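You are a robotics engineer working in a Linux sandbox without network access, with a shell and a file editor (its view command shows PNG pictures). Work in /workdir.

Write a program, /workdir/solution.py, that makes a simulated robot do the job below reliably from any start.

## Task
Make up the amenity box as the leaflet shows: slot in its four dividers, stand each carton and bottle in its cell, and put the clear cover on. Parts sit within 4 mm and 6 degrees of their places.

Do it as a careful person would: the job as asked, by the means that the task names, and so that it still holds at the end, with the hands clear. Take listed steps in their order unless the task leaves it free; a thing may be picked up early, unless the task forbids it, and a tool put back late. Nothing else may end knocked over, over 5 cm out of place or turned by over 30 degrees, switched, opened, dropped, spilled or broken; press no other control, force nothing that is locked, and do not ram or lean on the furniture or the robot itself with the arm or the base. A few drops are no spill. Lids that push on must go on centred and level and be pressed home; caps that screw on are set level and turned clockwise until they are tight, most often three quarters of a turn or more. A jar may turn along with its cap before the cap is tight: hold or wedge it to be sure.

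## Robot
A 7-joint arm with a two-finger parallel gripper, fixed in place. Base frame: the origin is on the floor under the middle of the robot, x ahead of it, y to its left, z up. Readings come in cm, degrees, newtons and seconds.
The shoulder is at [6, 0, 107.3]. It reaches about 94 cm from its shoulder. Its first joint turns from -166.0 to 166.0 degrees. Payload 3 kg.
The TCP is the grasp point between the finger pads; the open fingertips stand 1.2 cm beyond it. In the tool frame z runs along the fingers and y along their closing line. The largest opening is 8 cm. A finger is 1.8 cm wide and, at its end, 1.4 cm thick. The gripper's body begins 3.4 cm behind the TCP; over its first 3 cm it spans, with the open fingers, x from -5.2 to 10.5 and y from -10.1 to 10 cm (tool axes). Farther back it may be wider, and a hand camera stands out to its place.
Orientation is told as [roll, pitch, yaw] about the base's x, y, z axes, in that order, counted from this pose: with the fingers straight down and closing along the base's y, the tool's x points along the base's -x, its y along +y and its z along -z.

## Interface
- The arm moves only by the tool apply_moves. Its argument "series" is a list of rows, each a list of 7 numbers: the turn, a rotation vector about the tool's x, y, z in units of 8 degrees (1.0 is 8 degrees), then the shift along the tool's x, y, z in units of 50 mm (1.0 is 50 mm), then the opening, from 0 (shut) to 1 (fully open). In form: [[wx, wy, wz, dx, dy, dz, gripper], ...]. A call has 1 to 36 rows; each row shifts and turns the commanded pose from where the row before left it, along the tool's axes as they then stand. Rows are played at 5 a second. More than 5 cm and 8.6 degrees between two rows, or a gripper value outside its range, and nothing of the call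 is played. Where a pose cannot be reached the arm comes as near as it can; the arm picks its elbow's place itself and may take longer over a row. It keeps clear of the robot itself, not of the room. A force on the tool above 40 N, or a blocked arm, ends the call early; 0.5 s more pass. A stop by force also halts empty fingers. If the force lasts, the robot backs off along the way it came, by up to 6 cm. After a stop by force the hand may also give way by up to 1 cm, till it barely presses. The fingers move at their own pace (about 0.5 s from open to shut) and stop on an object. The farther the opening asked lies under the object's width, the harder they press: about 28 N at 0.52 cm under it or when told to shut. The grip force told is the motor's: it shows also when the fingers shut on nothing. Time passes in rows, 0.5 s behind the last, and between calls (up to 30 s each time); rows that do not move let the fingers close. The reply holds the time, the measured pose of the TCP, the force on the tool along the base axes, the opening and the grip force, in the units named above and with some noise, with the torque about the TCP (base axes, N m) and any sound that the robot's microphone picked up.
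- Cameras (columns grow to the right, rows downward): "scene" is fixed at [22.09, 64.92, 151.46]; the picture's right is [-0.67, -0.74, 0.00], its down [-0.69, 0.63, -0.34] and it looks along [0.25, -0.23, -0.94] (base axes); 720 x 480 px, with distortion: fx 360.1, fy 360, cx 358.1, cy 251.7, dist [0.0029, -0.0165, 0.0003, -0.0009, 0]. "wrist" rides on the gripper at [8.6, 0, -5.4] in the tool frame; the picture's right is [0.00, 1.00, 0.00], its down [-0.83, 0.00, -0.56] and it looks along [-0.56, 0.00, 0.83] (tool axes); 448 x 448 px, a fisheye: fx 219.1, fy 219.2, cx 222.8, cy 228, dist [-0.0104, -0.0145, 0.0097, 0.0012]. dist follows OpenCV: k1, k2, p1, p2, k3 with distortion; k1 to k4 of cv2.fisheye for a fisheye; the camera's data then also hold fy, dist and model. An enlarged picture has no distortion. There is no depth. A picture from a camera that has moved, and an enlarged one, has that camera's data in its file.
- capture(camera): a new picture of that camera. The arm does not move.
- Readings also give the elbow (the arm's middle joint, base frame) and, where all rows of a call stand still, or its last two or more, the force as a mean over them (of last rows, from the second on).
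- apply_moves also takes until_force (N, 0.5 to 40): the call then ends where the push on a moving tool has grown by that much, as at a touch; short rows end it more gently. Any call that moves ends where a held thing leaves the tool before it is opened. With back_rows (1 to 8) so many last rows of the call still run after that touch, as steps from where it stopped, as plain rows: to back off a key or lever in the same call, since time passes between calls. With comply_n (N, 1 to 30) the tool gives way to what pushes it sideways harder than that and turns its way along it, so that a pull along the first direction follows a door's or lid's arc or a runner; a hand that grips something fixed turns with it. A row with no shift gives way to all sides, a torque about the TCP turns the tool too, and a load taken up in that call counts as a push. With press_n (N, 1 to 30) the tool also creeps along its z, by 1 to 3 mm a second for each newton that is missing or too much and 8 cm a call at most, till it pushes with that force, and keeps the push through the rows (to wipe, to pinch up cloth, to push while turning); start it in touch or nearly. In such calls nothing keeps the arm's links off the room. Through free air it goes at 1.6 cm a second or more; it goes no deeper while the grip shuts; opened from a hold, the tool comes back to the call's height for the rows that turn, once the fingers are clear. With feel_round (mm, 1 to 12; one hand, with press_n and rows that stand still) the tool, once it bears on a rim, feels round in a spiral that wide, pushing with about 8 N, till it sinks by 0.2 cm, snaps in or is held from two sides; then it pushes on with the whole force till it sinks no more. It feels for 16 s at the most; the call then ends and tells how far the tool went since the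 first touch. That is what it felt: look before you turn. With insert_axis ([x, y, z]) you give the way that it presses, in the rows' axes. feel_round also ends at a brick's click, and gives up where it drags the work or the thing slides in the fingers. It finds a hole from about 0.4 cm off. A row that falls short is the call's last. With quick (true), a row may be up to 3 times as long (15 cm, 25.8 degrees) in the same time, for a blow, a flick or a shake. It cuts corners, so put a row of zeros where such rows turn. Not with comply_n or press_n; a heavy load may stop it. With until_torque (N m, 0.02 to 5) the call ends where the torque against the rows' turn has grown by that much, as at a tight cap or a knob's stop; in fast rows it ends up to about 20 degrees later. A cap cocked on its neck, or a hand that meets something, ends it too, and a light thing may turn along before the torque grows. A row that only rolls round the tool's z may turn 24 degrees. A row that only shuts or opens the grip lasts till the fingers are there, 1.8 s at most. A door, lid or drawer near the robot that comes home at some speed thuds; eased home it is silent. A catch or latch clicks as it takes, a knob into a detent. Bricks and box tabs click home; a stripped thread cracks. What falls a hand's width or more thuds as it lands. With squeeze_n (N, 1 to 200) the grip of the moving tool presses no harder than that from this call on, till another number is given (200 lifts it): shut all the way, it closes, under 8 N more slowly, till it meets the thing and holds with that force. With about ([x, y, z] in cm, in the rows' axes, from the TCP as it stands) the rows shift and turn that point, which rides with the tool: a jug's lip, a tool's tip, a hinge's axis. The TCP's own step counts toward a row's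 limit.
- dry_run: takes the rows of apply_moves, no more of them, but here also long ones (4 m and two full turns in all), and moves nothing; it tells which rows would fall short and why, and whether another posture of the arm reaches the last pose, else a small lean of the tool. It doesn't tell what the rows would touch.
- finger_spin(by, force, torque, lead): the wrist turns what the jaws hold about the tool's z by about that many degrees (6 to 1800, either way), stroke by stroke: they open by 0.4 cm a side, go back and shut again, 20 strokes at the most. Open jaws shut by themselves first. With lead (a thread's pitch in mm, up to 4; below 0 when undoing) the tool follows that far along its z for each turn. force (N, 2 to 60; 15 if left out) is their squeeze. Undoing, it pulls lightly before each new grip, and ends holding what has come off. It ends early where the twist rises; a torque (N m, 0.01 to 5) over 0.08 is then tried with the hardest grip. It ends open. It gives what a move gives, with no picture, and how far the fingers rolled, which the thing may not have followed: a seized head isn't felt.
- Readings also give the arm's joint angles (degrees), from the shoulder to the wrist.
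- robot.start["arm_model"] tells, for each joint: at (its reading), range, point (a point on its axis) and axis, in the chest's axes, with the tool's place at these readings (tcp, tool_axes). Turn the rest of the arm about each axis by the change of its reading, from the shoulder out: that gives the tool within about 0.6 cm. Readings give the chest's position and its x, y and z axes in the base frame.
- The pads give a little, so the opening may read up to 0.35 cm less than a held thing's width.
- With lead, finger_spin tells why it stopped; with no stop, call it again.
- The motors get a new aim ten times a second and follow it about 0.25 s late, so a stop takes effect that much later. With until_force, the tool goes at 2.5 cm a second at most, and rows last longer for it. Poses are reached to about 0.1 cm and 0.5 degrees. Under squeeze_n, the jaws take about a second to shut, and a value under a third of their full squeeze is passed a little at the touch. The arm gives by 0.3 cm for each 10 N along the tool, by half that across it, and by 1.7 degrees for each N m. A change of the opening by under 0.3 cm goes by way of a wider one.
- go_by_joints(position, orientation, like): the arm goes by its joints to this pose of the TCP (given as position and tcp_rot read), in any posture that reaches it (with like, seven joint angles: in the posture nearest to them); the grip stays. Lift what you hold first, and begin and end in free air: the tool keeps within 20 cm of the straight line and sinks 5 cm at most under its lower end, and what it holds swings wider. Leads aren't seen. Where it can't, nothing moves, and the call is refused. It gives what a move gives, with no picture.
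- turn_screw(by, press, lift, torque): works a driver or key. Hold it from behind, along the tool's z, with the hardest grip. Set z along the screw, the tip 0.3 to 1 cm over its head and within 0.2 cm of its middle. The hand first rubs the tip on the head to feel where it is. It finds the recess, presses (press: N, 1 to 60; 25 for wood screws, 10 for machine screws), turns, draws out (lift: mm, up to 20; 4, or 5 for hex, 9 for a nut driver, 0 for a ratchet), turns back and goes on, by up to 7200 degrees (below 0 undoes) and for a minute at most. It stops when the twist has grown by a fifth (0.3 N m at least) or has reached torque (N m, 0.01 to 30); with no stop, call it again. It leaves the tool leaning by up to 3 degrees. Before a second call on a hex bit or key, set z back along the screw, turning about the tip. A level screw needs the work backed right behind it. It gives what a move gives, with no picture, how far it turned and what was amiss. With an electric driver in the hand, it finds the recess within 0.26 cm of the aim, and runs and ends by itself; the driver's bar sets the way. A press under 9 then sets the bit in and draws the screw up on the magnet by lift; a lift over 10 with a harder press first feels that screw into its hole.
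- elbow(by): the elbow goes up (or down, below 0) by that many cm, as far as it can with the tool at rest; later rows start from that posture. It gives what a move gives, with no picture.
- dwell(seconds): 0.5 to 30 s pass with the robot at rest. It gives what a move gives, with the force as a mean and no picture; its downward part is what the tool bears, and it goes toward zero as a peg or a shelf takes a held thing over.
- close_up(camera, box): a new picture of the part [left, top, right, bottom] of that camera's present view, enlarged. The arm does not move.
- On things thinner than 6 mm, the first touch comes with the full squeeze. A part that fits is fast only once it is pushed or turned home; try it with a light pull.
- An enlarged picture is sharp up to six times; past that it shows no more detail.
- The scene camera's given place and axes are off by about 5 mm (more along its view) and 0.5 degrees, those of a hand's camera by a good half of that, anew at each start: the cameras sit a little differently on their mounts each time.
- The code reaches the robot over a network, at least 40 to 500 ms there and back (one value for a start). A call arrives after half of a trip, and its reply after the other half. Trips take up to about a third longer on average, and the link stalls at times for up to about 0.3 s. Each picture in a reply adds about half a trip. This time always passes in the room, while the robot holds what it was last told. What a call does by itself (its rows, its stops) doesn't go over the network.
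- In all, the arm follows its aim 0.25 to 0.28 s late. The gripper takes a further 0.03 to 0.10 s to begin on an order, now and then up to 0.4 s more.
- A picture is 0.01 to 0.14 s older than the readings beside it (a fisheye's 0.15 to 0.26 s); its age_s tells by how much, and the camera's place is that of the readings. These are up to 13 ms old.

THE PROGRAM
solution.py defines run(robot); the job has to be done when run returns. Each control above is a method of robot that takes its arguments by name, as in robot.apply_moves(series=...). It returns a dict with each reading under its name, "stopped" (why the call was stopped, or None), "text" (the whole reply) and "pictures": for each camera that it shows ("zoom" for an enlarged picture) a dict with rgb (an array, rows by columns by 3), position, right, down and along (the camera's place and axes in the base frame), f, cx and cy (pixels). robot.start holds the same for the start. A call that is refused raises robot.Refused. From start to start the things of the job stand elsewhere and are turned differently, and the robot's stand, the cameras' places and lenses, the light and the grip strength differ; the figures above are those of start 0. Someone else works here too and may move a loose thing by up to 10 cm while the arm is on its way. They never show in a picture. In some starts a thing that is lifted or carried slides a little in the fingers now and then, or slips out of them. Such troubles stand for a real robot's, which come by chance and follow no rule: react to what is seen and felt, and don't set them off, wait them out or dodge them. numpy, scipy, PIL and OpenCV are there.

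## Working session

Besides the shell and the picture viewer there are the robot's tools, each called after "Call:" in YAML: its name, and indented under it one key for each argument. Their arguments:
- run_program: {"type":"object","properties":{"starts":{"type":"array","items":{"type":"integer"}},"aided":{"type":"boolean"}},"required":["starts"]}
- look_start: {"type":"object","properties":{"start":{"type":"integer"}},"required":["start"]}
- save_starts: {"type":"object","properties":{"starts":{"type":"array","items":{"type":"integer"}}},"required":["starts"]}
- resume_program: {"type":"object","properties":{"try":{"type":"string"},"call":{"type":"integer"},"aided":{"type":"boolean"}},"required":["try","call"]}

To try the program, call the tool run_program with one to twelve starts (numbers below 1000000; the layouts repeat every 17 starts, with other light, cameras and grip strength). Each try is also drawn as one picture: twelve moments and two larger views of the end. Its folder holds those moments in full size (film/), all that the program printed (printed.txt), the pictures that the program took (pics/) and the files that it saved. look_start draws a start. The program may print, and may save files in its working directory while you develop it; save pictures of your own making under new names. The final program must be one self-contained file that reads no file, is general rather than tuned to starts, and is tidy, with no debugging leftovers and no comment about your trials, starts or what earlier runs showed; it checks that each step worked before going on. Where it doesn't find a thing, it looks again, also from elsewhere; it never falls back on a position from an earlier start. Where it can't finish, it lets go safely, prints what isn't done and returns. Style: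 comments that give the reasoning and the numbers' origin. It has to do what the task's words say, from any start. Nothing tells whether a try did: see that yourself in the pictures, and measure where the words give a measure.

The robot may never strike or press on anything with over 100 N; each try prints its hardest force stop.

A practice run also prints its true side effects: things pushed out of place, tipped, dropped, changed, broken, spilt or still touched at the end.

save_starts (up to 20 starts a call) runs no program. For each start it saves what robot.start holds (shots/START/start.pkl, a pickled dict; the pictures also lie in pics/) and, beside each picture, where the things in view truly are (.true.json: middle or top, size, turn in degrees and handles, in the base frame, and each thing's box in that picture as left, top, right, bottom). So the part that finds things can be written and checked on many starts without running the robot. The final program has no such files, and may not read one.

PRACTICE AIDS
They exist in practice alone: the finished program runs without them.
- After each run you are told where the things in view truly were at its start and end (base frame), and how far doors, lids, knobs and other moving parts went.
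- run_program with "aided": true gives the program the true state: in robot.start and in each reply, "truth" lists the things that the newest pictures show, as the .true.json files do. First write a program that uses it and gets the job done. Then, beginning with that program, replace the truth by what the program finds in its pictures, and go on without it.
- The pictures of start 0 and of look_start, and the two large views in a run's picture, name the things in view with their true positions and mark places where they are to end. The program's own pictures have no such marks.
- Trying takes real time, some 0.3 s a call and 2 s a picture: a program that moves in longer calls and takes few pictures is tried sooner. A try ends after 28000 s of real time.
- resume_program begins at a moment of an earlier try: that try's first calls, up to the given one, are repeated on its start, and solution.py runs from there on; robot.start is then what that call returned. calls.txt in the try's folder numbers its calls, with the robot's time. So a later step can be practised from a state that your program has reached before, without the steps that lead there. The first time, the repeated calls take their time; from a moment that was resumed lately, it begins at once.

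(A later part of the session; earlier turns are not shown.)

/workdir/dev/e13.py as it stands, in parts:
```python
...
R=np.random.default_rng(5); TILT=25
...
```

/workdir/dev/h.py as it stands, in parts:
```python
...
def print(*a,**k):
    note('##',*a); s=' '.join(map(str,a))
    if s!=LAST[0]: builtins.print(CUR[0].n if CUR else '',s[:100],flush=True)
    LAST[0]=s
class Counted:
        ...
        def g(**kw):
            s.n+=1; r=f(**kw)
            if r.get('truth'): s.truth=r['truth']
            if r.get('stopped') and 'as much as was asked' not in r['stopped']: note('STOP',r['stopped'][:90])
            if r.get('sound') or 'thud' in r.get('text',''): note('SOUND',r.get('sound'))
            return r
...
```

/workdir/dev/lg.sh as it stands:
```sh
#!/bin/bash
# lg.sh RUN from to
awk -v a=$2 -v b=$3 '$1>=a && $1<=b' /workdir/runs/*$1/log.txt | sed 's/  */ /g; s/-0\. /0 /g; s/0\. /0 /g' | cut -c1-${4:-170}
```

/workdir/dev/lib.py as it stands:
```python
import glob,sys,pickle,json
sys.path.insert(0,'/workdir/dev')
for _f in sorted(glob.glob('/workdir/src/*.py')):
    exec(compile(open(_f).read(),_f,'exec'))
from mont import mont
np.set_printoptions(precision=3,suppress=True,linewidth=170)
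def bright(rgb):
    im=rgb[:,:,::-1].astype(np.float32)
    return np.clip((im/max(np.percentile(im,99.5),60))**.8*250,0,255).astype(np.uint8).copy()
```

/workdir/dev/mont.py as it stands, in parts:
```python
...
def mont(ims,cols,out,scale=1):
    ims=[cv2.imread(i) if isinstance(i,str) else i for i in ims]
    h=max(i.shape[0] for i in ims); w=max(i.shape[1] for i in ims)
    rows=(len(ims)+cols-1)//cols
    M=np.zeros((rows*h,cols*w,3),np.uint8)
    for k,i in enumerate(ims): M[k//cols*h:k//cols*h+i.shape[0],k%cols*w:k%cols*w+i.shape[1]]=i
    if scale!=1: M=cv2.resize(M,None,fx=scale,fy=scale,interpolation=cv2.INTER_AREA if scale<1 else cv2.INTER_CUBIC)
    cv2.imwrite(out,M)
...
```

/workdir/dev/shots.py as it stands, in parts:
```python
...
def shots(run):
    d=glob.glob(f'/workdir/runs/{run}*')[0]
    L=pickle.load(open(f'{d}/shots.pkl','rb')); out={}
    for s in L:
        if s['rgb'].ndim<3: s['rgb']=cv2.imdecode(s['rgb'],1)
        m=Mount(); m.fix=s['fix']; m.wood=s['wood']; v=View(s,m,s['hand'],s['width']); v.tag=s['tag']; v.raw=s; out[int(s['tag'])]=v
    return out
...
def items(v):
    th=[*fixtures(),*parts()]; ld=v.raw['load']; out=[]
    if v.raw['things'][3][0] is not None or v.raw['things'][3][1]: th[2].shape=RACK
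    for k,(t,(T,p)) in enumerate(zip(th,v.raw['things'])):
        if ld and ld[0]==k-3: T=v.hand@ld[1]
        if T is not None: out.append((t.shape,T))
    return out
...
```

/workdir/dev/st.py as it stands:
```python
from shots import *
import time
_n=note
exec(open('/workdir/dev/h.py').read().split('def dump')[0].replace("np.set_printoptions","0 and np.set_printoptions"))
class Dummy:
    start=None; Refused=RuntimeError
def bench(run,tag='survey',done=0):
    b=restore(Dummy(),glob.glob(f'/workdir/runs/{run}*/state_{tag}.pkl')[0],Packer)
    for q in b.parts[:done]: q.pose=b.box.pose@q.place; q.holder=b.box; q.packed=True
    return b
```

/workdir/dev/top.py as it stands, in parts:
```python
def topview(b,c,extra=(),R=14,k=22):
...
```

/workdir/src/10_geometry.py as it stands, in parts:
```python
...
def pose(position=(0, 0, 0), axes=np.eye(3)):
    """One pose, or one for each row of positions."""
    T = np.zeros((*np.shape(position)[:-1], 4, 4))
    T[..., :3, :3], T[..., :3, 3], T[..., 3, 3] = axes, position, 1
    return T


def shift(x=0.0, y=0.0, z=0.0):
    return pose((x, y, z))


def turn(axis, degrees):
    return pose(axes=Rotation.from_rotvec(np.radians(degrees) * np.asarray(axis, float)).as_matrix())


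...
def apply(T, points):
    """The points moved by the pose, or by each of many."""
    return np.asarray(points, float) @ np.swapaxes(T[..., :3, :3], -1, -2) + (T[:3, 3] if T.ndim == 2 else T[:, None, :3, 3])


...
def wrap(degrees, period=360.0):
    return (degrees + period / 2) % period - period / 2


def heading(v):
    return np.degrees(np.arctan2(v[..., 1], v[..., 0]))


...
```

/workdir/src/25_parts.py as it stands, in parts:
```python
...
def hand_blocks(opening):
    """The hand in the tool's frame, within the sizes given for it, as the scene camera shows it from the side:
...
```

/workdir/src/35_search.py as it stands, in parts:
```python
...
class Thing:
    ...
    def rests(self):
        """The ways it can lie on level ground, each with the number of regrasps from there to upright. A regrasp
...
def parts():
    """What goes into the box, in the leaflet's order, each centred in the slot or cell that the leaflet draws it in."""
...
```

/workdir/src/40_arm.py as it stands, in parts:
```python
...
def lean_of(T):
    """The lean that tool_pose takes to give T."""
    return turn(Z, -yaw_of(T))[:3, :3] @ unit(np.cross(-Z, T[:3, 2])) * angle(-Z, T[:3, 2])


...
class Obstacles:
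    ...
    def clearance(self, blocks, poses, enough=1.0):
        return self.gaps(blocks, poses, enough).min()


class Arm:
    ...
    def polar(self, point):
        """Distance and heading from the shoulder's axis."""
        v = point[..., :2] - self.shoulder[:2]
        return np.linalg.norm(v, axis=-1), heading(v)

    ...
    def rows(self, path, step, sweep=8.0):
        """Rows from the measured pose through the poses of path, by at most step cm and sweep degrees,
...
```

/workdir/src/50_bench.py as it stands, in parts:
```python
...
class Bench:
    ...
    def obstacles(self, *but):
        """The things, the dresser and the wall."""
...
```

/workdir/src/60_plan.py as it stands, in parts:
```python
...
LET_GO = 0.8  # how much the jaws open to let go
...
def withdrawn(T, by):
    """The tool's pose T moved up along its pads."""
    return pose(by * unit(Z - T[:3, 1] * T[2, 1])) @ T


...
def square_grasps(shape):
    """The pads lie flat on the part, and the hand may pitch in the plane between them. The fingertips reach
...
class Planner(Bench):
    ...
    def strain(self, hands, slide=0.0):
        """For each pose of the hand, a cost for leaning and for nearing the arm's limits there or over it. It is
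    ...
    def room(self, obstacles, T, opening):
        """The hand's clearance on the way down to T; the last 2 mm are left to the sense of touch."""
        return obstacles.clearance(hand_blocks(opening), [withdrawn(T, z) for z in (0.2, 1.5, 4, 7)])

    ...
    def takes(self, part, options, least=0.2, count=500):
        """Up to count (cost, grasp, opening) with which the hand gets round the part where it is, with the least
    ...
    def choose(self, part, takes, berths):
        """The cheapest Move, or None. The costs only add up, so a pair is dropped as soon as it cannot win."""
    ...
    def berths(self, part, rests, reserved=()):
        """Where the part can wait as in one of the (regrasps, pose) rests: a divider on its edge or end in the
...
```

Call:
run_program:
  starts: [85,87,90,93]
  aided: true

```text
start 85: the program ran to its end; ended at 1413 s after 750 calls; force stops 0; side effects: none; picture: runs/031_start85/film.png
truly, at the start (base frame, cm): amenity box middle [53.2, 53.0, 81.7], turned -43.0 degrees; plain long divider middle [34.6, 66.4, 82.2], turned 46.0 degrees; grooved long divider middle [37.3, 63.9, 82.2], turned 46.0 degrees; short divider middle [36.2, 58.0, 82.2], turned 46.0 degrees; short divider middle [43.1, 65.1, 82.2], turned 46.0 degrees; dental kit carton middle [60.5, 35.9, 82.0], turned -144.0 degrees; dental kit carton middle [44.1, 46.0, 82.0], turned -36.0 degrees; shower cap carton middle [62.6, 24.4, 82.3], turned -132.0 degrees; sewing kit carton middle [76.3, 22.6, 82.3], turned -163.0 degrees; lotion bottle middle [79.7, 14.7, 82.9], turned -46.0 degrees; lotion bottle middle [70.8, 14.4, 82.9], turned -97.0 degrees; clear cover middle [29.8, 73.7, 84.4], turned 46.0 degrees; divider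 rack middle [37.1, 64.0, 80.8], turned -44.0 degrees
truly, at the end (base frame, cm): amenity box middle [51.9, 51.7, 81.7], turned -43.0 degrees; plain long divider middle [77.4, 36.3, 80.2], turned -169.0 degrees; grooved long divider middle [30.2, 59.5, 90.0], turned -31.0 degrees; short divider middle [47.5, 52.4, 82.8], turned 47.0 degrees; short divider middle [52.6, 48.0, 82.8], turned -133.0 degrees; dental kit carton middle [60.6, 36.8, 82.0], turned -143.0 degrees; dental kit carton middle [47.5, 43.9, 82.0], turned -38.0 degrees; shower cap carton middle [62.6, 24.4, 82.3], turned -132.0 degrees; sewing kit carton middle [76.3, 22.6, 82.3], turned -163.0 degrees; lotion bottle middle [79.7, 14.7, 82.9], turned -46.0 degrees; lotion bottle middle [70.8, 14.4, 82.9], turned -97.0 degrees; clear cover middle [29.8, 73.7, 84.4], turned 46.0 degrees; leaflet middle [66.7, 63.4, 94.3], turned -45.0 degrees; divider rack middle [38.4, 63.2, 80.8], turned -31.0 degrees
truly, parts that move: top amenity cupboard drawer slides from 0 (shut) to 308 (open) mm: 0 at the start, 0 to 0 on the way, 0 at the end; left amenity cupboard door turns from 0 (shut) to 108 (open) degrees: 0 at the start, 0 to 0 on the way, 0 at the end; middle amenity cupboard drawer slides from 0 (shut) to 308 (open) mm: 0 at the start, 0 to 0 on the way, 0 at the end
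66 Setback: the plain long divider turned square in the jaws
68 Setback: the plain long divider slipped out of the fingers
84 Setback: the plain long divider turned square in the jaws
113 Setback: the rack is no longer where it was
285 Setback: the plain long divider does not go into the box as it is held
540 FAILED plain long divider
567 topple the grooved long divider is no longer where it was
605 Setback: the arm ended 1.1 cm and 1 degrees from its aim
606 Setback: the arm ended 1.0 cm and 1 degrees from its aim
610 Setback: the arm ended 0.9 cm and 1 degrees from its aim
615 Setback: the arm ended 0.9 cm and 0 degrees from its aim
619 Setback: the arm ended 0.9 cm and 1 degrees from its aim
620 Setback: the arm ended 1.0 cm and 1 degrees from its aim
624 Setback: the arm ended 0.8 cm and 0 degrees from its aim
625 Setback: the arm ended 0.9 cm and 0 degrees from its aim
629 Setback: the arm ended 0.9 cm and 1 degrees from its aim
629 FAILED grooved long divider
632 topple the left short divider is no longer where it was
672 topple the right short divider is no longer where it was
685 Setback: the hand touched something on its way to the right short divider

start 87: the program ran to its end; ended at 1180 s after 500 calls; force stops 0; side effects: none; picture: runs/031_start87/film.png
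truly, at the start (base frame, cm): amenity box middle [58.3, 54.7, 81.7], turned -46.0 degrees; plain long divider middle [40.5, 68.1, 82.2], turned 44.0 degrees; grooved long divider middle [43.0, 65.5, 82.2], turned 44.0 degrees; short divider middle [41.7, 59.6, 82.2], turned 44.0 degrees; short divider middle [48.9, 66.6, 82.2], turned 44.0 degrees; dental kit carton middle [53.1, 39.5, 82.0], turned 129.0 degrees; dental kit carton middle [60.7, 39.3, 82.0], turned -45.0 degrees; shower cap carton middle [75.0, 24.1, 82.3], turned 138.0 degrees; sewing kit carton middle [82.3, 17.4, 82.3], turned -148.0 degrees; lotion bottle middle [67.1, 26.7, 82.9], turned -114.0 degrees; lotion bottle middle [66.9, 40.7, 82.9], turned -114.0 degrees; clear cover middle [30.2, 75.4, 84.4], turned 46.0 degrees
truly, at the end (base frame, cm): amenity box middle [56.5, 52.9, 81.7], turned -42.0 degrees; plain long divider middle [57.7, 54.2, 82.8], turned -42.0 degrees; grooved long divider middle [55.9, 52.2, 82.8], turned -42.0 degrees; short divider middle [42.1, 49.7, 80.2], turned 134.0 degrees; short divider middle [53.8, 66.0, 80.2], turned 63.0 degrees; dental kit carton middle [53.1, 39.5, 82.0], turned 129.0 degrees; dental kit carton middle [60.7, 39.3, 82.0], turned -45.0 degrees; shower cap carton middle [75.0, 24.1, 82.3], turned 138.0 degrees; sewing kit carton middle [82.3, 17.4, 82.3], turned -148.0 degrees; lotion bottle middle [67.1, 26.7, 82.9], turned -114.0 degrees; lotion bottle middle [66.9, 40.7, 82.9], turned -114.0 degrees; clear cover middle [30.2, 75.4, 84.4], turned 46.0 degrees; leaflet middle [67.0, 69.1, 94.3], turned -45.0 degrees; divider rack middle [43.0, 65.5, 80.8], turned -47.0 degrees
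truly, parts that move: top amenity cupboard drawer slides from 0 (shut) to 308 (open) mm: 0 at the start, 0 to 0 on the way, 0 at the end; left amenity cupboard door turns from 0 (shut) to 108 (open) degrees: 0 at the start, 0 to 0 on the way, 0 at the end
267 Setback: the grooved long divider does not sit in its place
366 Setback: the left short divider turned square in the jaws
432 FAILED left short divider
465 Setback: there is no way to take hold of the right short divider
489 FAILED right short divider

start 90: the program ran to its end; ended at 259 s after 106 calls; force stops 0; side effects: amenity plain is still touched; picture: runs/031_start90/film.png
truly, at the start (base frame, cm): amenity box middle [44.3, 54.4, 81.7], turned -45.0 degrees; plain long divider middle [23.5, 67.9, 82.2], turned 51.0 degrees; grooved long divider middle [26.3, 65.6, 82.2], turned 51.0 degrees; short divider middle [25.7, 59.6, 82.2], turned 51.0 degrees; short divider middle [32.0, 67.4, 82.2], turned 51.0 degrees; dental kit carton middle [43.4, 36.6, 82.0], turned -20.0 degrees; dental kit carton middle [62.3, 24.6, 82.0], turned 140.0 degrees; shower cap carton middle [33.0, 45.9, 82.3], turned -178.0 degrees; sewing kit carton middle [61.3, 16.9, 82.3], turned -20.0 degrees; lotion bottle middle [60.0, 46.9, 82.9], turned 58.0 degrees; lotion bottle middle [73.3, 25.5, 82.9], turned -90.0 degrees; clear cover middle [20.4, 78.4, 84.4], turned 43.0 degrees
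truly, at the end (base frame, cm): amenity box middle [42.6, 52.6, 81.7], turned -45.0 degrees; plain long divider middle [29.6, 67.4, 85.5], turned 52.0 degrees; grooved long divider middle [27.0, 64.9, 82.2], turned 55.0 degrees; short divider middle [26.6, 58.3, 82.2], turned 55.0 degrees; short divider middle [33.0, 67.7, 82.2], turned 51.0 degrees; dental kit carton middle [43.4, 36.6, 82.0], turned -20.0 degrees; dental kit carton middle [62.3, 24.6, 82.0], turned 140.0 degrees; shower cap carton middle [54.0, 41.5, 82.3], turned 45.0 degrees; sewing kit carton middle [61.3, 16.9, 82.3], turned -20.0 degrees; lotion bottle middle [60.0, 46.9, 82.9], turned 58.0 degrees; lotion bottle middle [73.3, 25.5, 82.9], turned -90.0 degrees; clear cover middle [20.4, 78.4, 84.4], turned 43.0 degrees; divider rack middle [26.7, 65.0, 80.8], turned -35.0 degrees; leaflet middle [54.9, 67.5, 94.3], turned -43.0 degrees; left amenity cupboard door middle [19.2, 55.9, 42.5], turned to 0.0 degrees (shut 0.0, open 108.0)
truly, parts that move: top amenity cupboard drawer slides from 0 (shut) to 308 (open) mm: 0 at the start, 0 to 0 on the way, 0 at the end; left amenity cupboard door turns from 0 (shut) to 108 (open) degrees: 0 at the start, 0 to 0 on the way, 0 at the end
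67 Setback: the jaws did not shut on the plain long divider
105 Setback: the plain long divider turned square in the jaws
105 Setback: there is nowhere to set the plain long divider down
105 FAILED plain long divider
105 TROUBLE there is nowhere to set the plain long divider down

start 93: the program ran to its end; ended at 1395 s after 705 calls; force stops 0; side effects: none; picture: runs/031_start93/film.png
truly, at the start (base frame, cm): amenity box middle [48.3, 55.4, 81.7], turned -48.0 degrees; plain long divider middle [31.8, 70.0, 82.2], turned 45.0 degrees; grooved long divider middle [34.4, 67.4, 82.2], turned 45.0 degrees; short divider middle [33.2, 61.5, 82.2], turned 45.0 degrees; short divider middle [40.3, 68.6, 82.2], turned 45.0 degrees; dental kit carton middle [38.9, 47.6, 82.0], turned 134.0 degrees; dental kit carton middle [67.0, 42.7, 82.0], turned 63.0 degrees; shower cap carton middle [59.9, 26.7, 82.3], turned 153.0 degrees; sewing kit carton middle [81.5, 37.8, 82.3], turned -54.0 degrees; lotion bottle middle [72.8, 25.7, 82.9], turned -42.0 degrees; lotion bottle middle [53.3, 34.5, 82.9], turned -104.0 degrees; clear cover middle [22.7, 73.7, 84.4], turned 46.0 degrees; divider rack middle [34.3, 67.5, 80.8], turned -45.0 degrees; leaflet middle [56.0, 73.4, 94.3], turned -45.0 degrees
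truly, at the end (base frame, cm): amenity box middle [47.1, 54.3, 81.7], turned -48.0 degrees; plain long divider middle [48.4, 55.5, 82.8], turned 132.0 degrees; grooved long divider middle [46.6, 53.7, 82.8], turned -48.0 degrees; short divider middle [42.9, 55.5, 82.8], turned -139.0 degrees; short divider middle [47.3, 50.4, 82.8], turned 42.0 degrees; dental kit carton middle [38.9, 47.6, 82.0], turned 134.0 degrees; dental kit carton middle [67.0, 42.7, 82.0], turned 63.0 degrees; shower cap carton middle [59.9, 26.7, 82.3], turned 153.0 degrees; sewing kit carton middle [81.5, 37.8, 82.3], turned -54.0 degrees; lotion bottle middle [72.8, 25.7, 82.9], turned -42.0 degrees; lotion bottle middle [53.3, 34.5, 82.9], turned -104.0 degrees; clear cover middle [78.9, 19.5, 84.4], turned 30.0 degrees; leaflet middle [56.0, 73.4, 94.3], turned -45.0 degrees; divider rack middle [34.2, 67.6, 80.8], turned -44.0 degrees
truly, parts that move: top amenity cupboard drawer slides from 0 (shut) to 308 (open) mm: 0 at the start, 0 to 0 on the way, 0 at the end; left amenity cupboard door turns from 0 (shut) to 108 (open) degrees: 0 at the start, 0 to 0 on the way, 0 at the end; right amenity cupboard door turns from 0 (shut) to 108 (open) degrees: 0 at the start, 0 to 0 on the way, 0 at the end
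49 topple the plain long divider slipped out of the fingers
89 Setback: the jaws did not shut on the plain long divider
105 Setback: the plain long divider turned square in the jaws
194 Setback: the plain long divider does not sit in its place
357 Setback: the arm ended 0.9 cm and 0 degrees from its aim
360 Setback: the grooved long divider slipped out of the fingers
495 Setback: the left short divider does not go into the rack as it is held
615 Setback: the hand touched something on its way to the right short divider
631 Setback: the right short divider turned square in the jaws
```

```bash
cd /workdir/dev && ./lg.sh 031_start85 30 330 150 | grep -v " sup "
```

```text
 31 sight box 0.74 0.69 [ 0.4 0.3 0 0 0 0.1]
 35 closed 0.47 of 0.50
 39 sight box 0.72 0.79 [ 0.1 1.1 0 0 0 -0.1]
 41 sight rack 0.74 0.80 [0 0.3 0 0 0 0 ]
 42 sight plain l 0.85 0.92 [ 0.3 0 0 -0.1 0 0 ]
 46 closed 0.33 of 0.40
 58 locate plain l 0.73 [40.5 61.1 1.3] [-1. 7. 7.]
 58 -> [39.4 61.5 2.5] [-1.2 -7.3 -6.7]
 58 MOVE plain long divider [-7.5 -0.2 1.5] w3.3/5.1 [ 15.9 -11. ] [ 15.9 -11. ] None [0 -1. -1.]
 60 sight plain l 0.74 0.92 [ 2.5 -0.4 -0.1 0 0.1 0.1]
 63 reach [1.2 0.5 3. ] [-0.2 0.6 0.5]
 65 closed 1.54 of 3.32
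 66 ## Setback: the plain long divider turned square in the jaws
 66 MOVE plain long divider [-7.4 -0.1 1.6] w1.5/1.5 [ 15.9 -11.1] [ 15.9 -11.1] None [0 -1. -0.]
 67 SLIP plain long divider [77.7 32.5 5.1] 171.8
 68 ## Setback: the plain long divider slipped out of the fingers
 76 locate plain l 0.74 [75.1 35.6 1.2] [ 0 10 -2.]
 76 -> [75.4 34.1 0.8] [ 0 9.7 -2.3]
 76 MOVE plain long divider [-0.3 0.8 1.4] w3.4/5.2 [0 0.] [0 0.] None [ 0 1. -0.]
 78 sight plain l 0.83 0.96 [-0.1 0 0 0 0 0 ]
 81 reach [-0.7 0.8 -1.2] [ 0.2 -0.1 0.2]
 83 closed 3.0 of 3.37
 84 ## Setback: the plain long divider turned square in the jaws
 84 MOVE plain long divider [-0.2 0.9 1.6] w3.0/3.0 [ 0.3 -0.1] [0 0.1] None [0 1. 0.]
 87 load 0.84 0.84 [-0.5 0.7 0.7 -0.1 0.2 0.1]
 88 set down [-0.6 0.1 9.7] [ 0.4 -0.1 1.5]
 98 locate plain l 0.73 [76.8 30.2 0.7] [ 0 -10 0.]
 98 -> [77.6 31.6 0.7] [-0.4 10 -0.5]
 98 MOVE plain long divider [0 1.4 1.6] w3.2/5.0 [-3. 42.7] [ 0 -45.] rack [-1. 0 -0.]
 101 sight plain l 0.86 0.94 [ 0.3 0 0.2 0 0.1 0 ]
 104 reach [-1.8 0.7 1.7] [ 0.1 0.1 -0.4]
 106 closed 3.14 of 3.20
 112 load 0.95 0.95 [-0.3 0.2 0 0 -0.2 0 ]
 113 rack 0.32 [-1.6 0.7 0 ]
 113 ## Setback: the rack is no longer where it was
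 121 spot rack 0.13 (array([43.7, 60.2, 79.9]), array([-0., 0., 1.]))
 139 spot rack 0.47 (array([38.3, 63.1, 79.9]), array([ 0., -0., 1.]))
 139 MOVE plain long divider [0 1.2 1.6] w3.2/3.1 [0 -0.3] [ 0 -44.6] rack [-1. 0 -0.]
 142 load 0.94 0.94 [ 0.2 -0.2 -0.1 -0.1 -0.4 0 ]
 143 rack 0.65 [0 0.4 0.1]
 147 load 0.94 0.94 [-0.1 -0.1 0.1 -0.1 0.3 0 ]
 148 rack 0.64 [-0.2 -0.5 0.1]
 150 stop [-0.3 0.1 1. ] [0.0, -0.01, -0.01]
 151 stop [ 0.3 -0.9 0.4] [-0.02, -0.03, 0.0]
 153 load 0.94 0.94 [ 0.1 -0.1 -0.1 -0.1 0 0.1]
 153 slide 0.00 high 0.73 0.75 [ 0.3 -0.9 0.4]
 157 load 0.92 0.93 [ 0.2 -0.1 -0.2 0 -0.2 0 ]
 158 rack 0.63 [0 0.2 -0.1]
 160 stop [ 0.3 -0.2 1. ] [0.0, 0.04, 0.02]
 161 stop [-0.4 -0.4 0.1] [0.01, 0.04, -0.02]
 163 load 0.93 0.93 [-0.1 0.1 0.1 0 0.1 0 ]
 163 slide 0.00 high 0.74 0.75 [-0.4 -0.4 0.1]
 167 load 0.93 0.94 [ 0.1 0 0 -0.1 -0.1 0 ]
 168 rack 0.67 [0 0.1 0 ]
 170 stop [ 0.8 1. -0.5] [-0.05, -0.01, 0.03]
 171 stop [-0.8 -0.1 0.6] [-0.02, 0.06, 0.03]
 173 load 0.93 0.94 [-0.2 0 0.1 0 0.2 0 ]
 173 slide 0.00 high 0.75 0.77 [-0.8 -0.1 0.6]
 177 load 0.94 0.94 [-0.1 0.1 0 0 -0.1 -0.1]
 178 rack 0.65 [ 0.2 -0.1 0 ]
 182 load 0.94 0.94 [-0.1 -0.1 0.1 0 0.1 0 ]
 182 slide 0.00 high -0.03 -0.02 [ 1.1 -0.5 -0.8]
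 183 end [-0.5 -1.7 -0.2] [0 0.4 3.3]
 193 locate plain l 0.77 [31.3 61.2 10.1] [10 -2. -0.]
 193 -> [30.5 59.8 10.1] [9.9 1.7 0 ]
 193 MOVE plain long divider [6. 0 0.4] w0.4/2.2 [-10.6 -44.6] [0 45.] box [0 0 -1.]
 195 sight plain l 0.77 0.94 [ 0.1 -0.4 0.1 -0.2 0 0 ]
 199 closed 0.35 of 0.40
 204 load 0.84 0.94 [0 -0.1 0 -0.4 -0.2 0 ] [ 2.8 -0.1 2.3 -0.3 -0.6 0.1]
 205 box 0.76 [ 0.1 -0.4 -0.1]
 209 load 0.94 0.94 [ 0.1 0 0 -0.1 0 -0.1]
 210 box 0.78 [0.1 0.2 0 ]
 212 stop [-1.5 0.1 0.3] [0.06, 0.06, 0.0]
 213 stop [-0.1 0.6 1.2] [0.03, 0.04, 0.0]
 215 load 0.94 0.95 [ 0.1 -0.1 0 -0.1 0 0 ]
 215 slide 0.00 high 0.84 0.88 [-0.1 0.6 1.2]
 219 load 0.95 0.95 [ 0 0.1 0 0 0 0 ]
 220 box 0.77 [-0.1 -0.1 0 ]
 222 stop [-0.6 -0.3 0.9] [0.06, 0.07, -0.01]
 223 stop [-0.7 -0.3 0.9] [0.02, 0.06, -0.01]
 225 load 0.94 0.95 [ 0 0 0 0 0 -0.]
 225 slide 0.00 high 0.79 0.84 [-0.7 -0.3 0.9]
 229 load 0.95 0.95 [ 0 0 0 0 0 -0.]
 230 box 0.78 [0 -0.2 0 ]
 232 stop [0.5 0.6 0.1] [0.02, 0.02, 0.04]
 233 stop [1. 0.3 1.3] [0.01, 0.05, 0.0]
 235 load 0.95 0.95 [ 0 0 0 0 0 -0.]
 235 slide 0.00 high 0.81 0.86 [1. 0.3 1.3]
 239 load 0.95 0.95 [ 0 -0.1 0 0 0 0 ]
 240 box 0.78 [0.1 0.1 0 ]
 242 stop [ 0.5 -0.5 0.7] [0.03, 0.04, -0.03]
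 243 stop [0.1 0 1.2] [0.04, 0.03, -0.03]
 245 load 0.95 0.95 [ 0 0 0 0 0 0.]
 245 slide 0.00 high 0.71 0.85 [0.1 0 1.2]
 249 load 0.95 0.95 [ 0 0 0 0 0 -0.]
 250 box 0.78 [0 0 0.]
 252 stop [-0.7 1.1 0.6] [0.05, 0.01, 0.03]
 253 stop [ 0.3 -0.6 0.9] [0.06, 0.07, 0.01]
 255 load 0.95 0.95 [ 0 0 0 0 0 0.]
 255 slide 0.00 high 0.83 0.87 [ 0.3 -0.6 0.9]
 259 load 0.95 0.95 [ 0 0 0 0 0 -0.]
 260 box 0.79 [ 0.1 0 0 ]
 262 stop [-0.5 -1. 0.9] [0.01, 0.08, 0.01]
 263 stop [0.7 0.4 1.7] [0.04, 0.06, 0.03]
 265 load 0.95 0.95 [ 0 0 0 0 0 0.]
 265 slide 0.00 high 0.76 0.83 [0.7 0.4 1.7]
 269 load 0.95 0.95 [ 0 0.1 0 0 0 0 ]
 270 box 0.78 [-0.3 0 0 ]
 272 stop [-1.4 0.4 0.8] [0.01, 0.03, -0.01]
 273 stop [ 0.4 -1.1 0.8] [0.05, 0.08, 0.0]
 275 load 0.95 0.95 [ 0 0 0 0 0 0.]
 275 slide 0.00 high 0.80 0.84 [ 0.4 -1.1 0.8]
 279 load 0.96 0.96 [ 0 0 0 0 0 -0.]
 280 box 0.78 [ 0.2 -0.1 0 ]
 282 stop [-0.4 0.1 0.9] [0.01, 0.07, 0.0]
 283 stop [ 0 -0.2 0.5] [0.02, 0.05, 0.02]
 285 load 0.95 0.95 [ 0 0 0 0 0 0.]
 285 slide 0.00 high 0.74 0.83 [ 0 -0.2 0.5]
 285 ## Setback: the plain long divider does not go into the box as it is held
 285 MOVE plain long divider [ 6.5 0 0.5] w0.4/0.3 [-0.6 45.9] [-0.4 46.2] box [ 0 0 -1.]
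 289 load 0.96 0.96 [0 0 0 0 -0.1 0 ]
 290 box 0.73 [-0.6 0.2 0 ]
 294 load 0.96 0.96 [ 0 0 0 0 0 -0.]
 295 box 0.73 [-0.2 -0.1 0.1]
 297 stop [-0.1 0 1.2] [-0.03, -0.02, 0.03]
 298 stop [ 0.2 -0.2 0.4] [-0.04, -0.01, -0.02]
 300 load 0.95 0.96 [0 0 0 0 0 -0.]
 300 slide 0.00 high 0.83 0.92 [ 0.2 -0.2 0.4]
 304 load 0.96 0.96 [ 0 0 0 0 0 0.]
 305 box 0.74 [-0.3 0.1 0 ]
 307 stop [-0.4 -0.4 -0.1] [-0.07, 0.01, -0.03]
 308 stop [0.7 0.3 0.8] [-0.04, -0.04, 0.02]
 310 load 0.95 0.96 [0 0 -0.1 0 0 0 ]
 310 slide 0.00 high 0.82 0.85 [0.7 0.3 0.8]
 314 load 0.96 0.96 [0 0 0 0 0 -0.]
 315 box 0.72 [0.1 0.1 0 ]
 317 stop [-1.1 -0.1 0.9] [-0.03, -0.01, -0.03]
 318 stop [-0.2 -1. 1.3] [-0.03, -0.02, 0.02]
 320 load 0.96 0.96 [ 0 0 0 0 0 0.]
 320 slide 0.00 high 0.84 0.86 [-0.2 -1. 1.3]
 324 load 0.95 0.96 [ 0 0 0 0 0 -0.]
 325 box 0.71 [ 0.2 -0.1 0 ]
 327 stop [0.4 0.6 0.8] [0.0, -0.07, 0.04]
 328 stop [ 0 -0.1 1.3] [-0.04, -0.04, -0.05]
 330 load 0.95 0.96 [ 0 0.1 0 0 0 0 ]
 330 slide 0.00 high 0.82 0.84 [ 0 -0.1 1.3]
```

```bash
cd /workdir/dev && cat > err.py <<'P'
# err.py RUN from to : believed pose of the load and the box against the truth, in the box's axes (mm)
from shots import *
S=shots(sys.argv[1]); P=parts()
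NM={0:'plain',1:'grooved',2:'short',3:'short',4:'dental',5:'dental',6:'shower',7:'sewing',8:'lotion',9:'lotion',10:'cover'}
for k in sorted(S):
    v=S[k]; ld=v.raw['load']; tr=v.raw['truth']
    if not (int(sys.argv[2])<=k<=int(sys.argv[3])) or not ld or not tr: continue
    B=v.raw['things'][1][0]; C=v.hand@ld[1]; m=apply(C,P[ld[0]].shape.middle)
    tb=[t for t in tr if t['name']=='amenity box']; tc=[t for t in tr if NM[ld[0]] in t['name']]
    if B is None or not tc: continue
    tc=min(tc,key=lambda t:np.linalg.norm(m-t['centre'])); R=B[:3,:3].T; f=lambda x:(R@x*10).round(1)
    print(k,'load err',f(m-tc['centre']),round(wrap(heading(C[:3,0])-tc['yaw'],180),1),tc['tilt'],*(['box err',f(apply(B,[0,0,1.7])-tb[0]['centre']),'true rel',f(np.array(tc['centre'])-tb[0]['centre'])] if tb else []))
P
python3 err.py 031_start85 200 330 | sed -n '1,6p;24,30p'; python3 shots.py 031_start85 3 1.0 58 60 98 208 209 215
```

```text
203 load err [-291.9  -47.1   72.8] -54.3 90 box err [-0.3 -0.5 -1. ] true rel [292.1  62.8 -15. ]
204 load err [-291.8  -47.1   72.9] -54.3 90 box err [-0.3 -0.5 -1. ] true rel [292.1  62.8 -15. ]
205 load err [-288.3  -47.4   72.5] -54.5 90 box err [-0.3 -0.5 -1. ] true rel [292.1  62.8 -15. ]
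208 load err [-292.   -46.    55.5] -54.0 90 box err [-0.2 -0.9 -1. ] true rel [292.   63.1 -15. ]
209 load err [-292.   -46.    55.5] -54.0 90 box err [-0.2 -0.9 -1. ] true rel [292.   63.1 -15. ]
210 load err [-292.   -46.    55.4] -54.0 90 box err [-0.2 -0.9 -1. ] true rel [292.   63.1 -15. ]
248 load err [-291.5  -46.1   55.4] -54.2 90 box err [-0.1 -0.9 -1. ] true rel [292.  63. -15.]
249 load err [-291.5  -46.1   55.4] -54.2 90 box err [-0.1 -0.9 -1. ] true rel [292.  63. -15.]
250 load err [-291.5  -46.1   55.4] -54.2 90 box err [-0.1 -0.9 -1. ] true rel [292.  63. -15.]
254 load err [-291.9  -46.3   48.6] -54.7 90 box err [-0.1 -0.9 -1. ] true rel [292.  63. -15.]
255 load err [-291.9  -46.2   48.6] -54.7 90 box err [-0.1 -0.9 -1. ] true rel [292.  63. -15.]
258 load err [-292.8  -46.9   55.6] -54.2 90 box err [-0.1 -0.9 -1. ] true rel [292.  63. -15.]
259 load err [-292.8  -46.9   55.6] -54.2 90 box err [-0.1 -0.9 -1. ] true rel [292.  63. -15.]
```

View /workdir/dev/a.png

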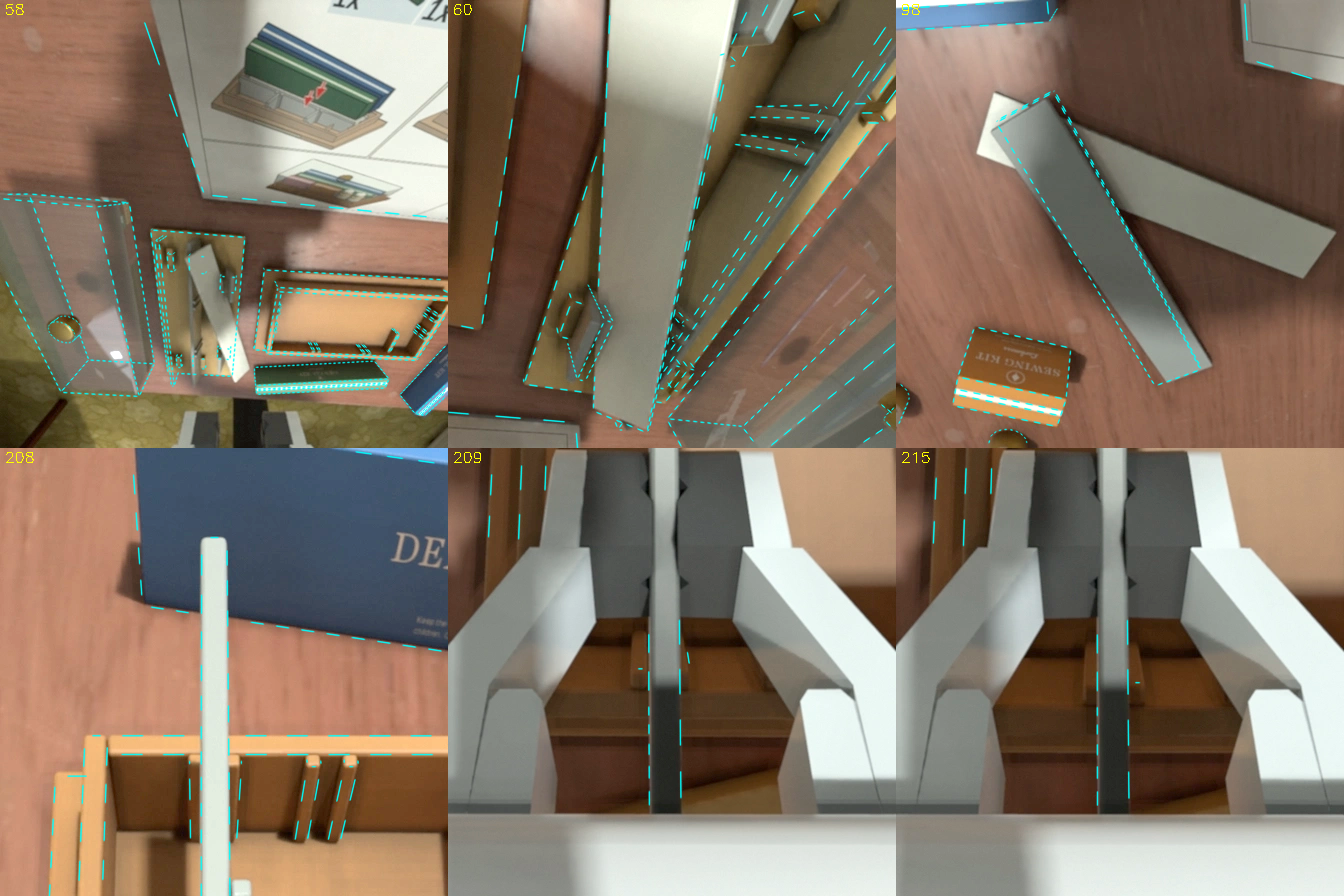

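```bash
cd /workdir/dev && F='MOVE|closed|##|SLIP|locate|->|set down|reach|look_in|slide|=='; for r in 87 90 93; do echo "=== $r"; ./lg.sh 031_start$r 30 999 140 | grep -E "$F" | awk '{k=$2 $3; if($2=="slide" && p=="slide") {n++; next}; if(n) print "   (+"n" slides)"; n=0; p=$2; print}' | cut -c1-125; done > /tmp/o.txt; grep -n "===" /tmp/o.txt; sed -n '1,/=== 93/p' /tmp/o.txt | sed 's/ long divider//; s/ short divider/ sh/'
```

```text
1:=== 87
103:=== 90
131:=== 93
=== 87
 33 reach [ 1.9 0.9 -0.7] [-0.6 -0.3 0.1]
 35 closed 0.5 of 0.50
 44 reach [-2.1 -0.5 1.5] [-0.3 0.5 1.2]
 46 closed 0.36 of 0.40
 58 locate plain l 0.46 [44.6 63.2 1.3] [-2. -8. 5.]
 58 -> [45.4 62.3 3. ] [-2.3 9.7 -0.4]
 58 MOVE plain [0 1.4 1.6] w3.2/4.4 [-2.6 16.5] [ 0 -60.] rack [-1. 0 0.]
 63 reach [-0.4 -0.1 1.4] [ 0.9 -0.1 0.1]
 65 closed 3.06 of 3.20
 81 slide 0.00 high 0.05 0.06 [ 0.4 -0.1 -1.2]
 93 locate plain l 0.79 [35.4 65.5 10.1] [-10 2. -0.]
 93 -> [34.3 64.4 10.1] [-9.9 1.7 0 ]
 93 MOVE plain [-6. 0 2.8] w0.4/2.2 [10.7 44.6] [ 0 -45.] box [ 0 0 1.]
 100 closed 0.37 of 0.40
 116 slide 0.15 high 0.76 0.77 [0.2 0.4 0.1]
   (+5 slides)
 174 look_in 0.86 0.96 [-0.4 -1.6 0.1 -1.9 0 -0.1] [1.5 1.1 0.2]
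 174 == plain True 295.8
 182 closed 0.34 of 0.40
 194 locate grooved 0.62 [42. 66.5 1.8] [0 10 -0.]
 194 -> [43.1 65.3 2. ] [ 0 -10 0.2]
 194 MOVE grooved [ 0 -1.4 1.6] w3.2/5.0 [ 1.4 -30 ] [ 0 60.] rack [-1. 0 0.]
 199 reach [ 1.4 -0.9 2.1] [-0.1 -0.9 -0.7]
 201 closed 3.09 of 3.20
 217 slide 0.00 high 0.69 0.70 [0.5 0.1 0.8]
   (+1 slides)
 238 locate grooved 0.60 [36.9 58.9 10.8] [10 0 -0.]
 238 -> [37.9 60.2 10.7] [-10 -0.4 0 ]
 238 MOVE grooved [-9.1 0 2. ] w0.4/2.2 [ 2.5 -37. ] [0 53.] box [0 0 1.]
 242 reach [-0.4 3.2 0.7] [-0.5 0.3 1.2]
 244 closed 0.34 of 0.40
 259 slide 1.95 high 0.12 0.39 [-0.1 0.7 1. ]
 267 look_in 0.39 0.57 [-0.7 -1.4 -0.1 1.2 -0.1 0.9] [2.9 2.2 0.4]
 267 ## Setback: the grooved does not sit in its place
 275 locate grooved 0.69 [54.5 50 2.5] [-1. 10 -0.]
 275 -> [55.6 51.2 2.4] [1.1 9.9 0.1]
 275 MOVE grooved [7.5 1.4 1.6] w3.2/3.9 [ 0.4 -23.4] [ 0 60.] rack [ 1. 0 0.]
 280 reach [-0.4 -0.7 -0.7] [-0.9 0.4 -0.1]
 282 closed 3.06 of 3.20
 297 slide 0.00 high 0.16 0.16 [ 0.5 -0.9 -0.8]
 308 locate grooved 0.66 [38. 58.6 10.1] [-10 2. -0.]
 308 -> [39.3 59.6 10.1] [9.9 1.7 0 ]
 308 MOVE grooved [6. 0 2.8] w0.4/2.2 [ 10.6 -44.4] [ 0 45.] box [0 0 1.]
 314 closed 0.35 of 0.40
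 330 slide 0.90 high 0.15 0.17 [ 0.1 -0.2 0.2]
 339 look_in 0.84 0.70 [0 0 0.1 0.3 -0.1 -0.1] [0.3 0.2 0.2]
 339 == grooved True 600.2
 346 closed 0.32 of 0.40
 358 locate left sh 0.53 [43.4 54.1 0.2] [ 0 -10 -0.]
 358 -> [42.1 53.3 0.2] [ 0 -10 -0.]
 358 MOVE left sh [-1.3 -1. 1.6] w3.4/4.6 [0 1.] [0 1.] None [ 0 -1. -0.]
 363 reach [ 1.3 1.5 -1. ] [-0.5 0.2 1.2]
 365 closed 3.1 of 3.42
 366 ## Setback: the left sh turned square in the jaws
 366 MOVE left sh [-1.4 -1.1 1.6] w3.1/3.1 [0.1 1.2] [0 1.2] None [ 0 -1. 0.]
 370 set down [ 0.4 -0.1 0.5] [-0.2 -0.5 -0.9]
 380 locate left sh 0.51 [43.3 50.7 0.2] [ 0 -10 0.]
 380 -> [42.1 49.6 0.2] [ 0 10 -0.]
 380 MOVE left sh [0.2 1.2 1.6] w3.4/5.2 [-0.1 0.9] [-0.1 0.9] None [ 0 1. -0.]
 385 reach [ 0.3 -0.7 0.2] [ 0 0.1 -0.1]
 387 closed 3.07 of 3.41
 388 ## Setback: the left sh turned square in the jaws
 388 MOVE left sh [0.2 1.2 1.6] w3.1/3.1 [-0.3 1.1] [0 1.1] None [0 1. 0.]
 392 set down [0.1 0.1 0.4] [-0.5 0.6 0.2]
 402 locate left sh 0.52 [43.2 50.8 0.2] [0 10 -0.]
 402 -> [42.1 49.7 0.2] [ 0 10 0.]
 402 MOVE left sh [0.3 1.2 1.6] w3.4/5.2 [-0.8 -0.1] [-0.8 -0.1] None [0 1. 0.]
 407 reach [ 0.3 -0.6 0.2] [-0.6 0.7 0.4]
 409 closed 3.1 of 3.41
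 410 ## Setback: the left sh turned square in the jaws
 410 MOVE left sh [0.4 1.2 1.6] w3.1/3.1 [-0.4 0.2] [0 0.2] None [0 1. 0.]
 414 set down [-2.6 -0.2 0.7] [0.4 0.1 0.9]
 424 locate left sh 0.54 [42.9 50.7 0.2] [ 0 10 -0.]
 424 -> [41.8 49.6 0.2] [ 0 10 -0.]
 424 MOVE left sh [0.2 1.2 1.6] w3.4/5.2 [-0.1 0 ] [-0.1 0 ] None [ 0 1. -0.]
 429 reach [-0.4 0.3 0.4] [ 0.3 -0.1 1. ]
 431 closed 3.08 of 3.41
 432 ## Setback: the left sh turned square in the jaws
 432 == left sh False 974.3
 432 ## FAILED left sh
 432 MOVE left sh [0.2 1.1 1.6] w3.1/3.1 [-0.3 0 ] [0 -0.] None [0 1. 0.]
 436 set down [0.4 0.5 0.1] [ 0.5 -0.4 1.8]
 446 locate left sh 0.51 [40.9 48.6 0.2] [ 0 10 0.]
 446 -> [42. 49.7 0.2] [ 0 10 0.]
 453 closed 0.31 of 0.40
 465 locate right s 0.66 [52.4 66.8 0.2] [ 0 -10 0.]
 465 -> [53.8 66. 0.2] [ 0 10 -0.]
 465 ## Setback: there is no way to take hold of the right sh
 473 locate right s 0.62 [52.3 66.8 0.1] [ 0 -10 -0.]
 473 -> [53.8 66. 0.2] [ 0 10 0.]
 473 ## Setback: there is no way to take hold of the right sh
 481 locate right s 0.65 [55.2 65.3 0.1] [ 0 -10 0.]
 481 -> [53.8 66. 0.2] [ 0 -10 0.]
 481 ## Setback: there is no way to take hold of the right sh
 489 locate right s 0.64 [52.4 66.8 0.1] [0 10 -0.]
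 489 -> [53.8 66. 0.2] [0 10 -0.]
 489 ## Setback: there is no way to take hold of the right sh
 489 == right sh False 1136.0
 489 ## FAILED right sh
 497 locate right s 0.65 [52.4 66.8 0.1] [0 10 0.]
 497 -> [53.8 66. 0.2] [0 10 -0.]
=== 90
 35 closed 0.49 of 0.50
 44 reach [ 0.9 -2. 0.6] [ 0.9 0.3 -0.3]
 46 closed 0.35 of 0.40
 58 locate plain l 0.70 [31.7 66.4 1.7] [-2. 8. 5.]
 58 -> [30.4 66.8 2.7] [-1.6 -8.2 -5.5]
 58 MOVE plain [-4.5 -1.4 1.6] w3.2/5.0 [ 34.9 -27.2] [ 0 -20.] None [ 0 -1. 0.]
 63 reach [ 1.6 -0.9 0.2] [ 0.1 0.3 -0.3]
 65 closed 0.03 of 3.20
 67 ## Setback: the jaws did not shut on the plain
 75 locate plain l 0.42 [29.8 65.9 1.1] [2. 7. 7.]
 75 -> [29.3 67. 2.3] [1.9 7.4 6.4]
 75 MOVE shower cap [0 0 4.3] w2.3/4.1 [ 0 -0.] [0 0.] None [0 0 1.]
 81 closed 2.25 of 2.30
 87 set down [ 0.1 -0.8 0 ] [ 0.6 -1.3 0.4]
 97 locate shower 0.71 [53.9 41.6 0 ] [0 0 10.]
 97 -> [53.9 41.6 2.3] [0 0 10.]
 97 MOVE plain [6.5 0.5 1.9] w3.8/5.6 [17.8 20.5] [17.8 20.5] None [0 1. 1.]
 102 reach [-1.6 0.1 2.3] [ 0.5 -0.1 -0.6]
 104 closed 1.45 of 3.83
 105 ## Setback: the plain turned square in the jaws
 105 ## Setback: there is nowhere to set the plain down
 105 ## Setback: there is nowhere to set the plain down
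 105 ## Setback: there is nowhere to set the plain down
 105 ## Setback: there is nowhere to set the plain down
 105 == plain False 254.0
 105 ## FAILED plain
 105 ## TROUBLE there is nowhere to set the plain down
=== 93
```

```bash
cd /workdir && grep -H "SLIP" runs/*/log.txt | sed 's/  */ /g; s/runs.//; s/.log.txt//' | cut -c1-100
```

```text
024_start55: 235 SLIP sewing kit [80.1 41.3 8. ] 382.7
024_start55: 314 SLIP cover [35.4 85.7 8.1] 531.4
024_start57: 260 SLIP sewing kit [55.6 50.8 8.3] 467.5
030_start69: 367 SLIP right bottle [56.4 41.1 9.7] 726.4
030_start84: 319 SLIP right bottle [61.7 47.6 8.4] 535.4
030_start84: 337 SLIP right bottle [67.5 42.7 9.4] 587.6
031_start85: 67 SLIP plain long divider [77.7 32.5 5.1] 171.8
031_start93: 48 SLIP plain long divider [32. 69.8 7.9] 107.5
031_start93: 359 SLIP grooved long divider [85.7 0.4 2.6] 740.4
```

```bash
cd /workdir/dev && cat >> st.py <<'P'
_S={}
def at(run,call):
    """the bench as it was believed at the first picture from that call on"""
    S=_S.setdefault(run,None) or _S.__setitem__(run,shots(run)) or _S[run]; b=bench(run); v=S[min(k for k in S if k>=call)]
    for t,(P,h) in zip((b.leaflet,b.box,b.rack,*b.parts),v.raw['things']):
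        t.lost=P is None; t.pose=P if P is not None else t.pose; t.holder=h and getattr(b,h); t.packed=h=='box'
    b.arm.at=v.hand; ld=v.raw['load']; b.load=ld and (b.parts[ld[0]],ld[1])
    return b
P
cat top.py; cat > t51.py <<'P'
from st import *
from top import topview
import top; vars(top).update({k:v for k,v in globals().items() if k!='__name__'})
print=builtins.print
ims=[]
for run,c,k in (('031_start87',381,2),('031_start87',498,3)):
    b=at(run,c); p=b.parts[k]; p.lost=False
    if k==3: p.pose=shift(53.8,66,b.ground)@turn(Z,63)@p.rests()[1][1]
    tk=b.takes(p,square_grasps(p.shape)); print(len(tk),len(square_grasps(p.shape)),p.pose[2],b.ground)
    G=square_grasps(p.shape); hands=p.pose@np.array([g.tool for g in G]); st=b.strain(hands); print('strain ok',np.isfinite(st).sum())
    o=b.obstacles(p); print(sorted(round(o.clearance(hand_blocks(g.span+.7),withdrawn(h,.2)),2) for g,h,s in zip(G,hands,st) if s<99)[-10:])
    ims.append(topview(b,p.pose[:3,3],[(p.shape.hulls,p.pose,(0,0,255))],R=30,k=7))
mont(ims,2,'a.png')
P
python3 t51.py
```

```text
def topview(b,c,extra=(),R=14,k=22):
    im=np.full((2*R*k,2*R*k,3),255,np.uint8)
    def poly(blocks,T,col,w=1):
        for bl in blocks:
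            P=apply(T,spread(*bl.T)); q=((P[:,:2]-c[:2])*[1,-1]+R)*k
            cv2.polylines(im,[cv2.convexHull(q.astype(np.int32))],True,col,w)
    for bl,T in b.solids(): poly(bl,T,(0,0,0))
    for bl,T,col in extra: poly(bl,T,col)
    return im
91 896 [ 0.     1.    -0.    80.109] 79.90855241127035
strain ok 126
[np.float64(0.32), np.float64(0.32), np.float64(0.32), np.float64(0.32), np.float64(0.32), np.float64(0.32), np.float64(0.32), np.float64(0.32), np.float64(0.32), np.float64(0.32)]
0 896 [ 0.     1.     0.    80.109] 79.90855241127035
strain ok 24
[np.float64(-1.22), np.float64(-1.16), np.float64(-1.02), np.float64(-1.0), np.float64(-0.94), np.float64(-0.84), np.float64(-0.74), np.float64(-0.28), np.float64(-0.28), np.float64(-0.28)]
```

```bash
cd /workdir/dev && cat > t51.py <<'P'
from st import *
print=builtins.print
b=at('031_start87',381); p=b.parts[2]; p.lost=False
tk=b.takes(p,square_grasps(p.shape))
print([(round(r),T[2,:3].round()) for r,T in p.rests()])
B=b.berths(p,[r for r in p.rests() if r[0]==0]); print(len(B),[round(b.arm.polar(x.pose[:3,3])[0]) for x in B[::2]])
o=b.obstacles(p); n=0; rows=[]
for c,g,op in tk:
    H=np.array([x.pose for x in B])@g.tool; st=b.strain(H,.3)
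    for h,s in zip(H,st):
        if s<99: rows.append((round(o.clearance(hand_blocks(g.span+LET_GO),h),2),round(b.room(o,h,g.span+LET_GO),2),g.span,lean_of(p.pose@g.tool).round(),lean_of(h).round(),g.tool[:3,3].round(1),round(h[2,3]-b.ground,1)))
rows.sort(key=lambda r:-r[0]); print(len(rows)); [print(r) for r in rows[:8]]
m=b.choose(p,tk,B); print(m and m.berth)
P
python3 t51.py
```

```text
[(0, array([0., 0., 1.])), (1, array([0., 1., 0.])), (0, array([ 0.,  0., -1.])), (1, array([ 0., -1.,  0.])), (1, array([-1.,  0.,  0.])), (1, array([1., 0., 0.]))]
20 [69, 82, 70, 83, 69, 69, 70, 83, 82, 69]
10
(np.float64(-0.56), np.float64(-0.36), np.float64(3.0), array([  0., -30.,   0.]), array([-0., 60.,  0.]), array([0. , 1.4, 1.2]), np.float64(2.6))
(np.float64(-0.6), np.float64(-0.44), np.float64(3.0), array([  0., -30.,   0.]), array([-0., 60.,  0.]), array([0. , 1.4, 1.2]), np.float64(2.6))
(np.float64(-0.96), np.float64(-0.76), np.float64(3.0), array([  0., -30.,   0.]), array([-0., 60.,  0.]), array([0. , 1.4, 1.6]), np.float64(2.2))
(np.float64(-0.96), np.float64(-0.78), np.float64(3.0), array([  0., -30.,   0.]), array([-0., 60.,  0.]), array([0. , 1.4, 1.6]), np.float64(2.2))
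(np.float64(-2.35), np.float64(-2.18), np.float64(3.0), array([  0., -30.,   0.]), array([-0., 60.,  0.]), array([0. , 1.4, 1.2]), np.float64(2.6))
(np.float64(-2.7), np.float64(-2.53), np.float64(3.0), array([  0., -30.,   0.]), array([-0., 60.,  0.]), array([0. , 1.4, 1.6]), np.float64(2.2))
(np.float64(-2.75), np.float64(-2.58), np.float64(3.0), array([  0., -30.,   0.]), array([ 0., 60.,  0.]), array([0. , 1.4, 1.2]), np.float64(2.6))
(np.float64(-3.1), np.float64(-2.92), np.float64(3.0), array([  0., -30.,   0.]), array([ 0., 60.,  0.]), array([0. , 1.4, 1.6]), np.float64(2.2))
None
```

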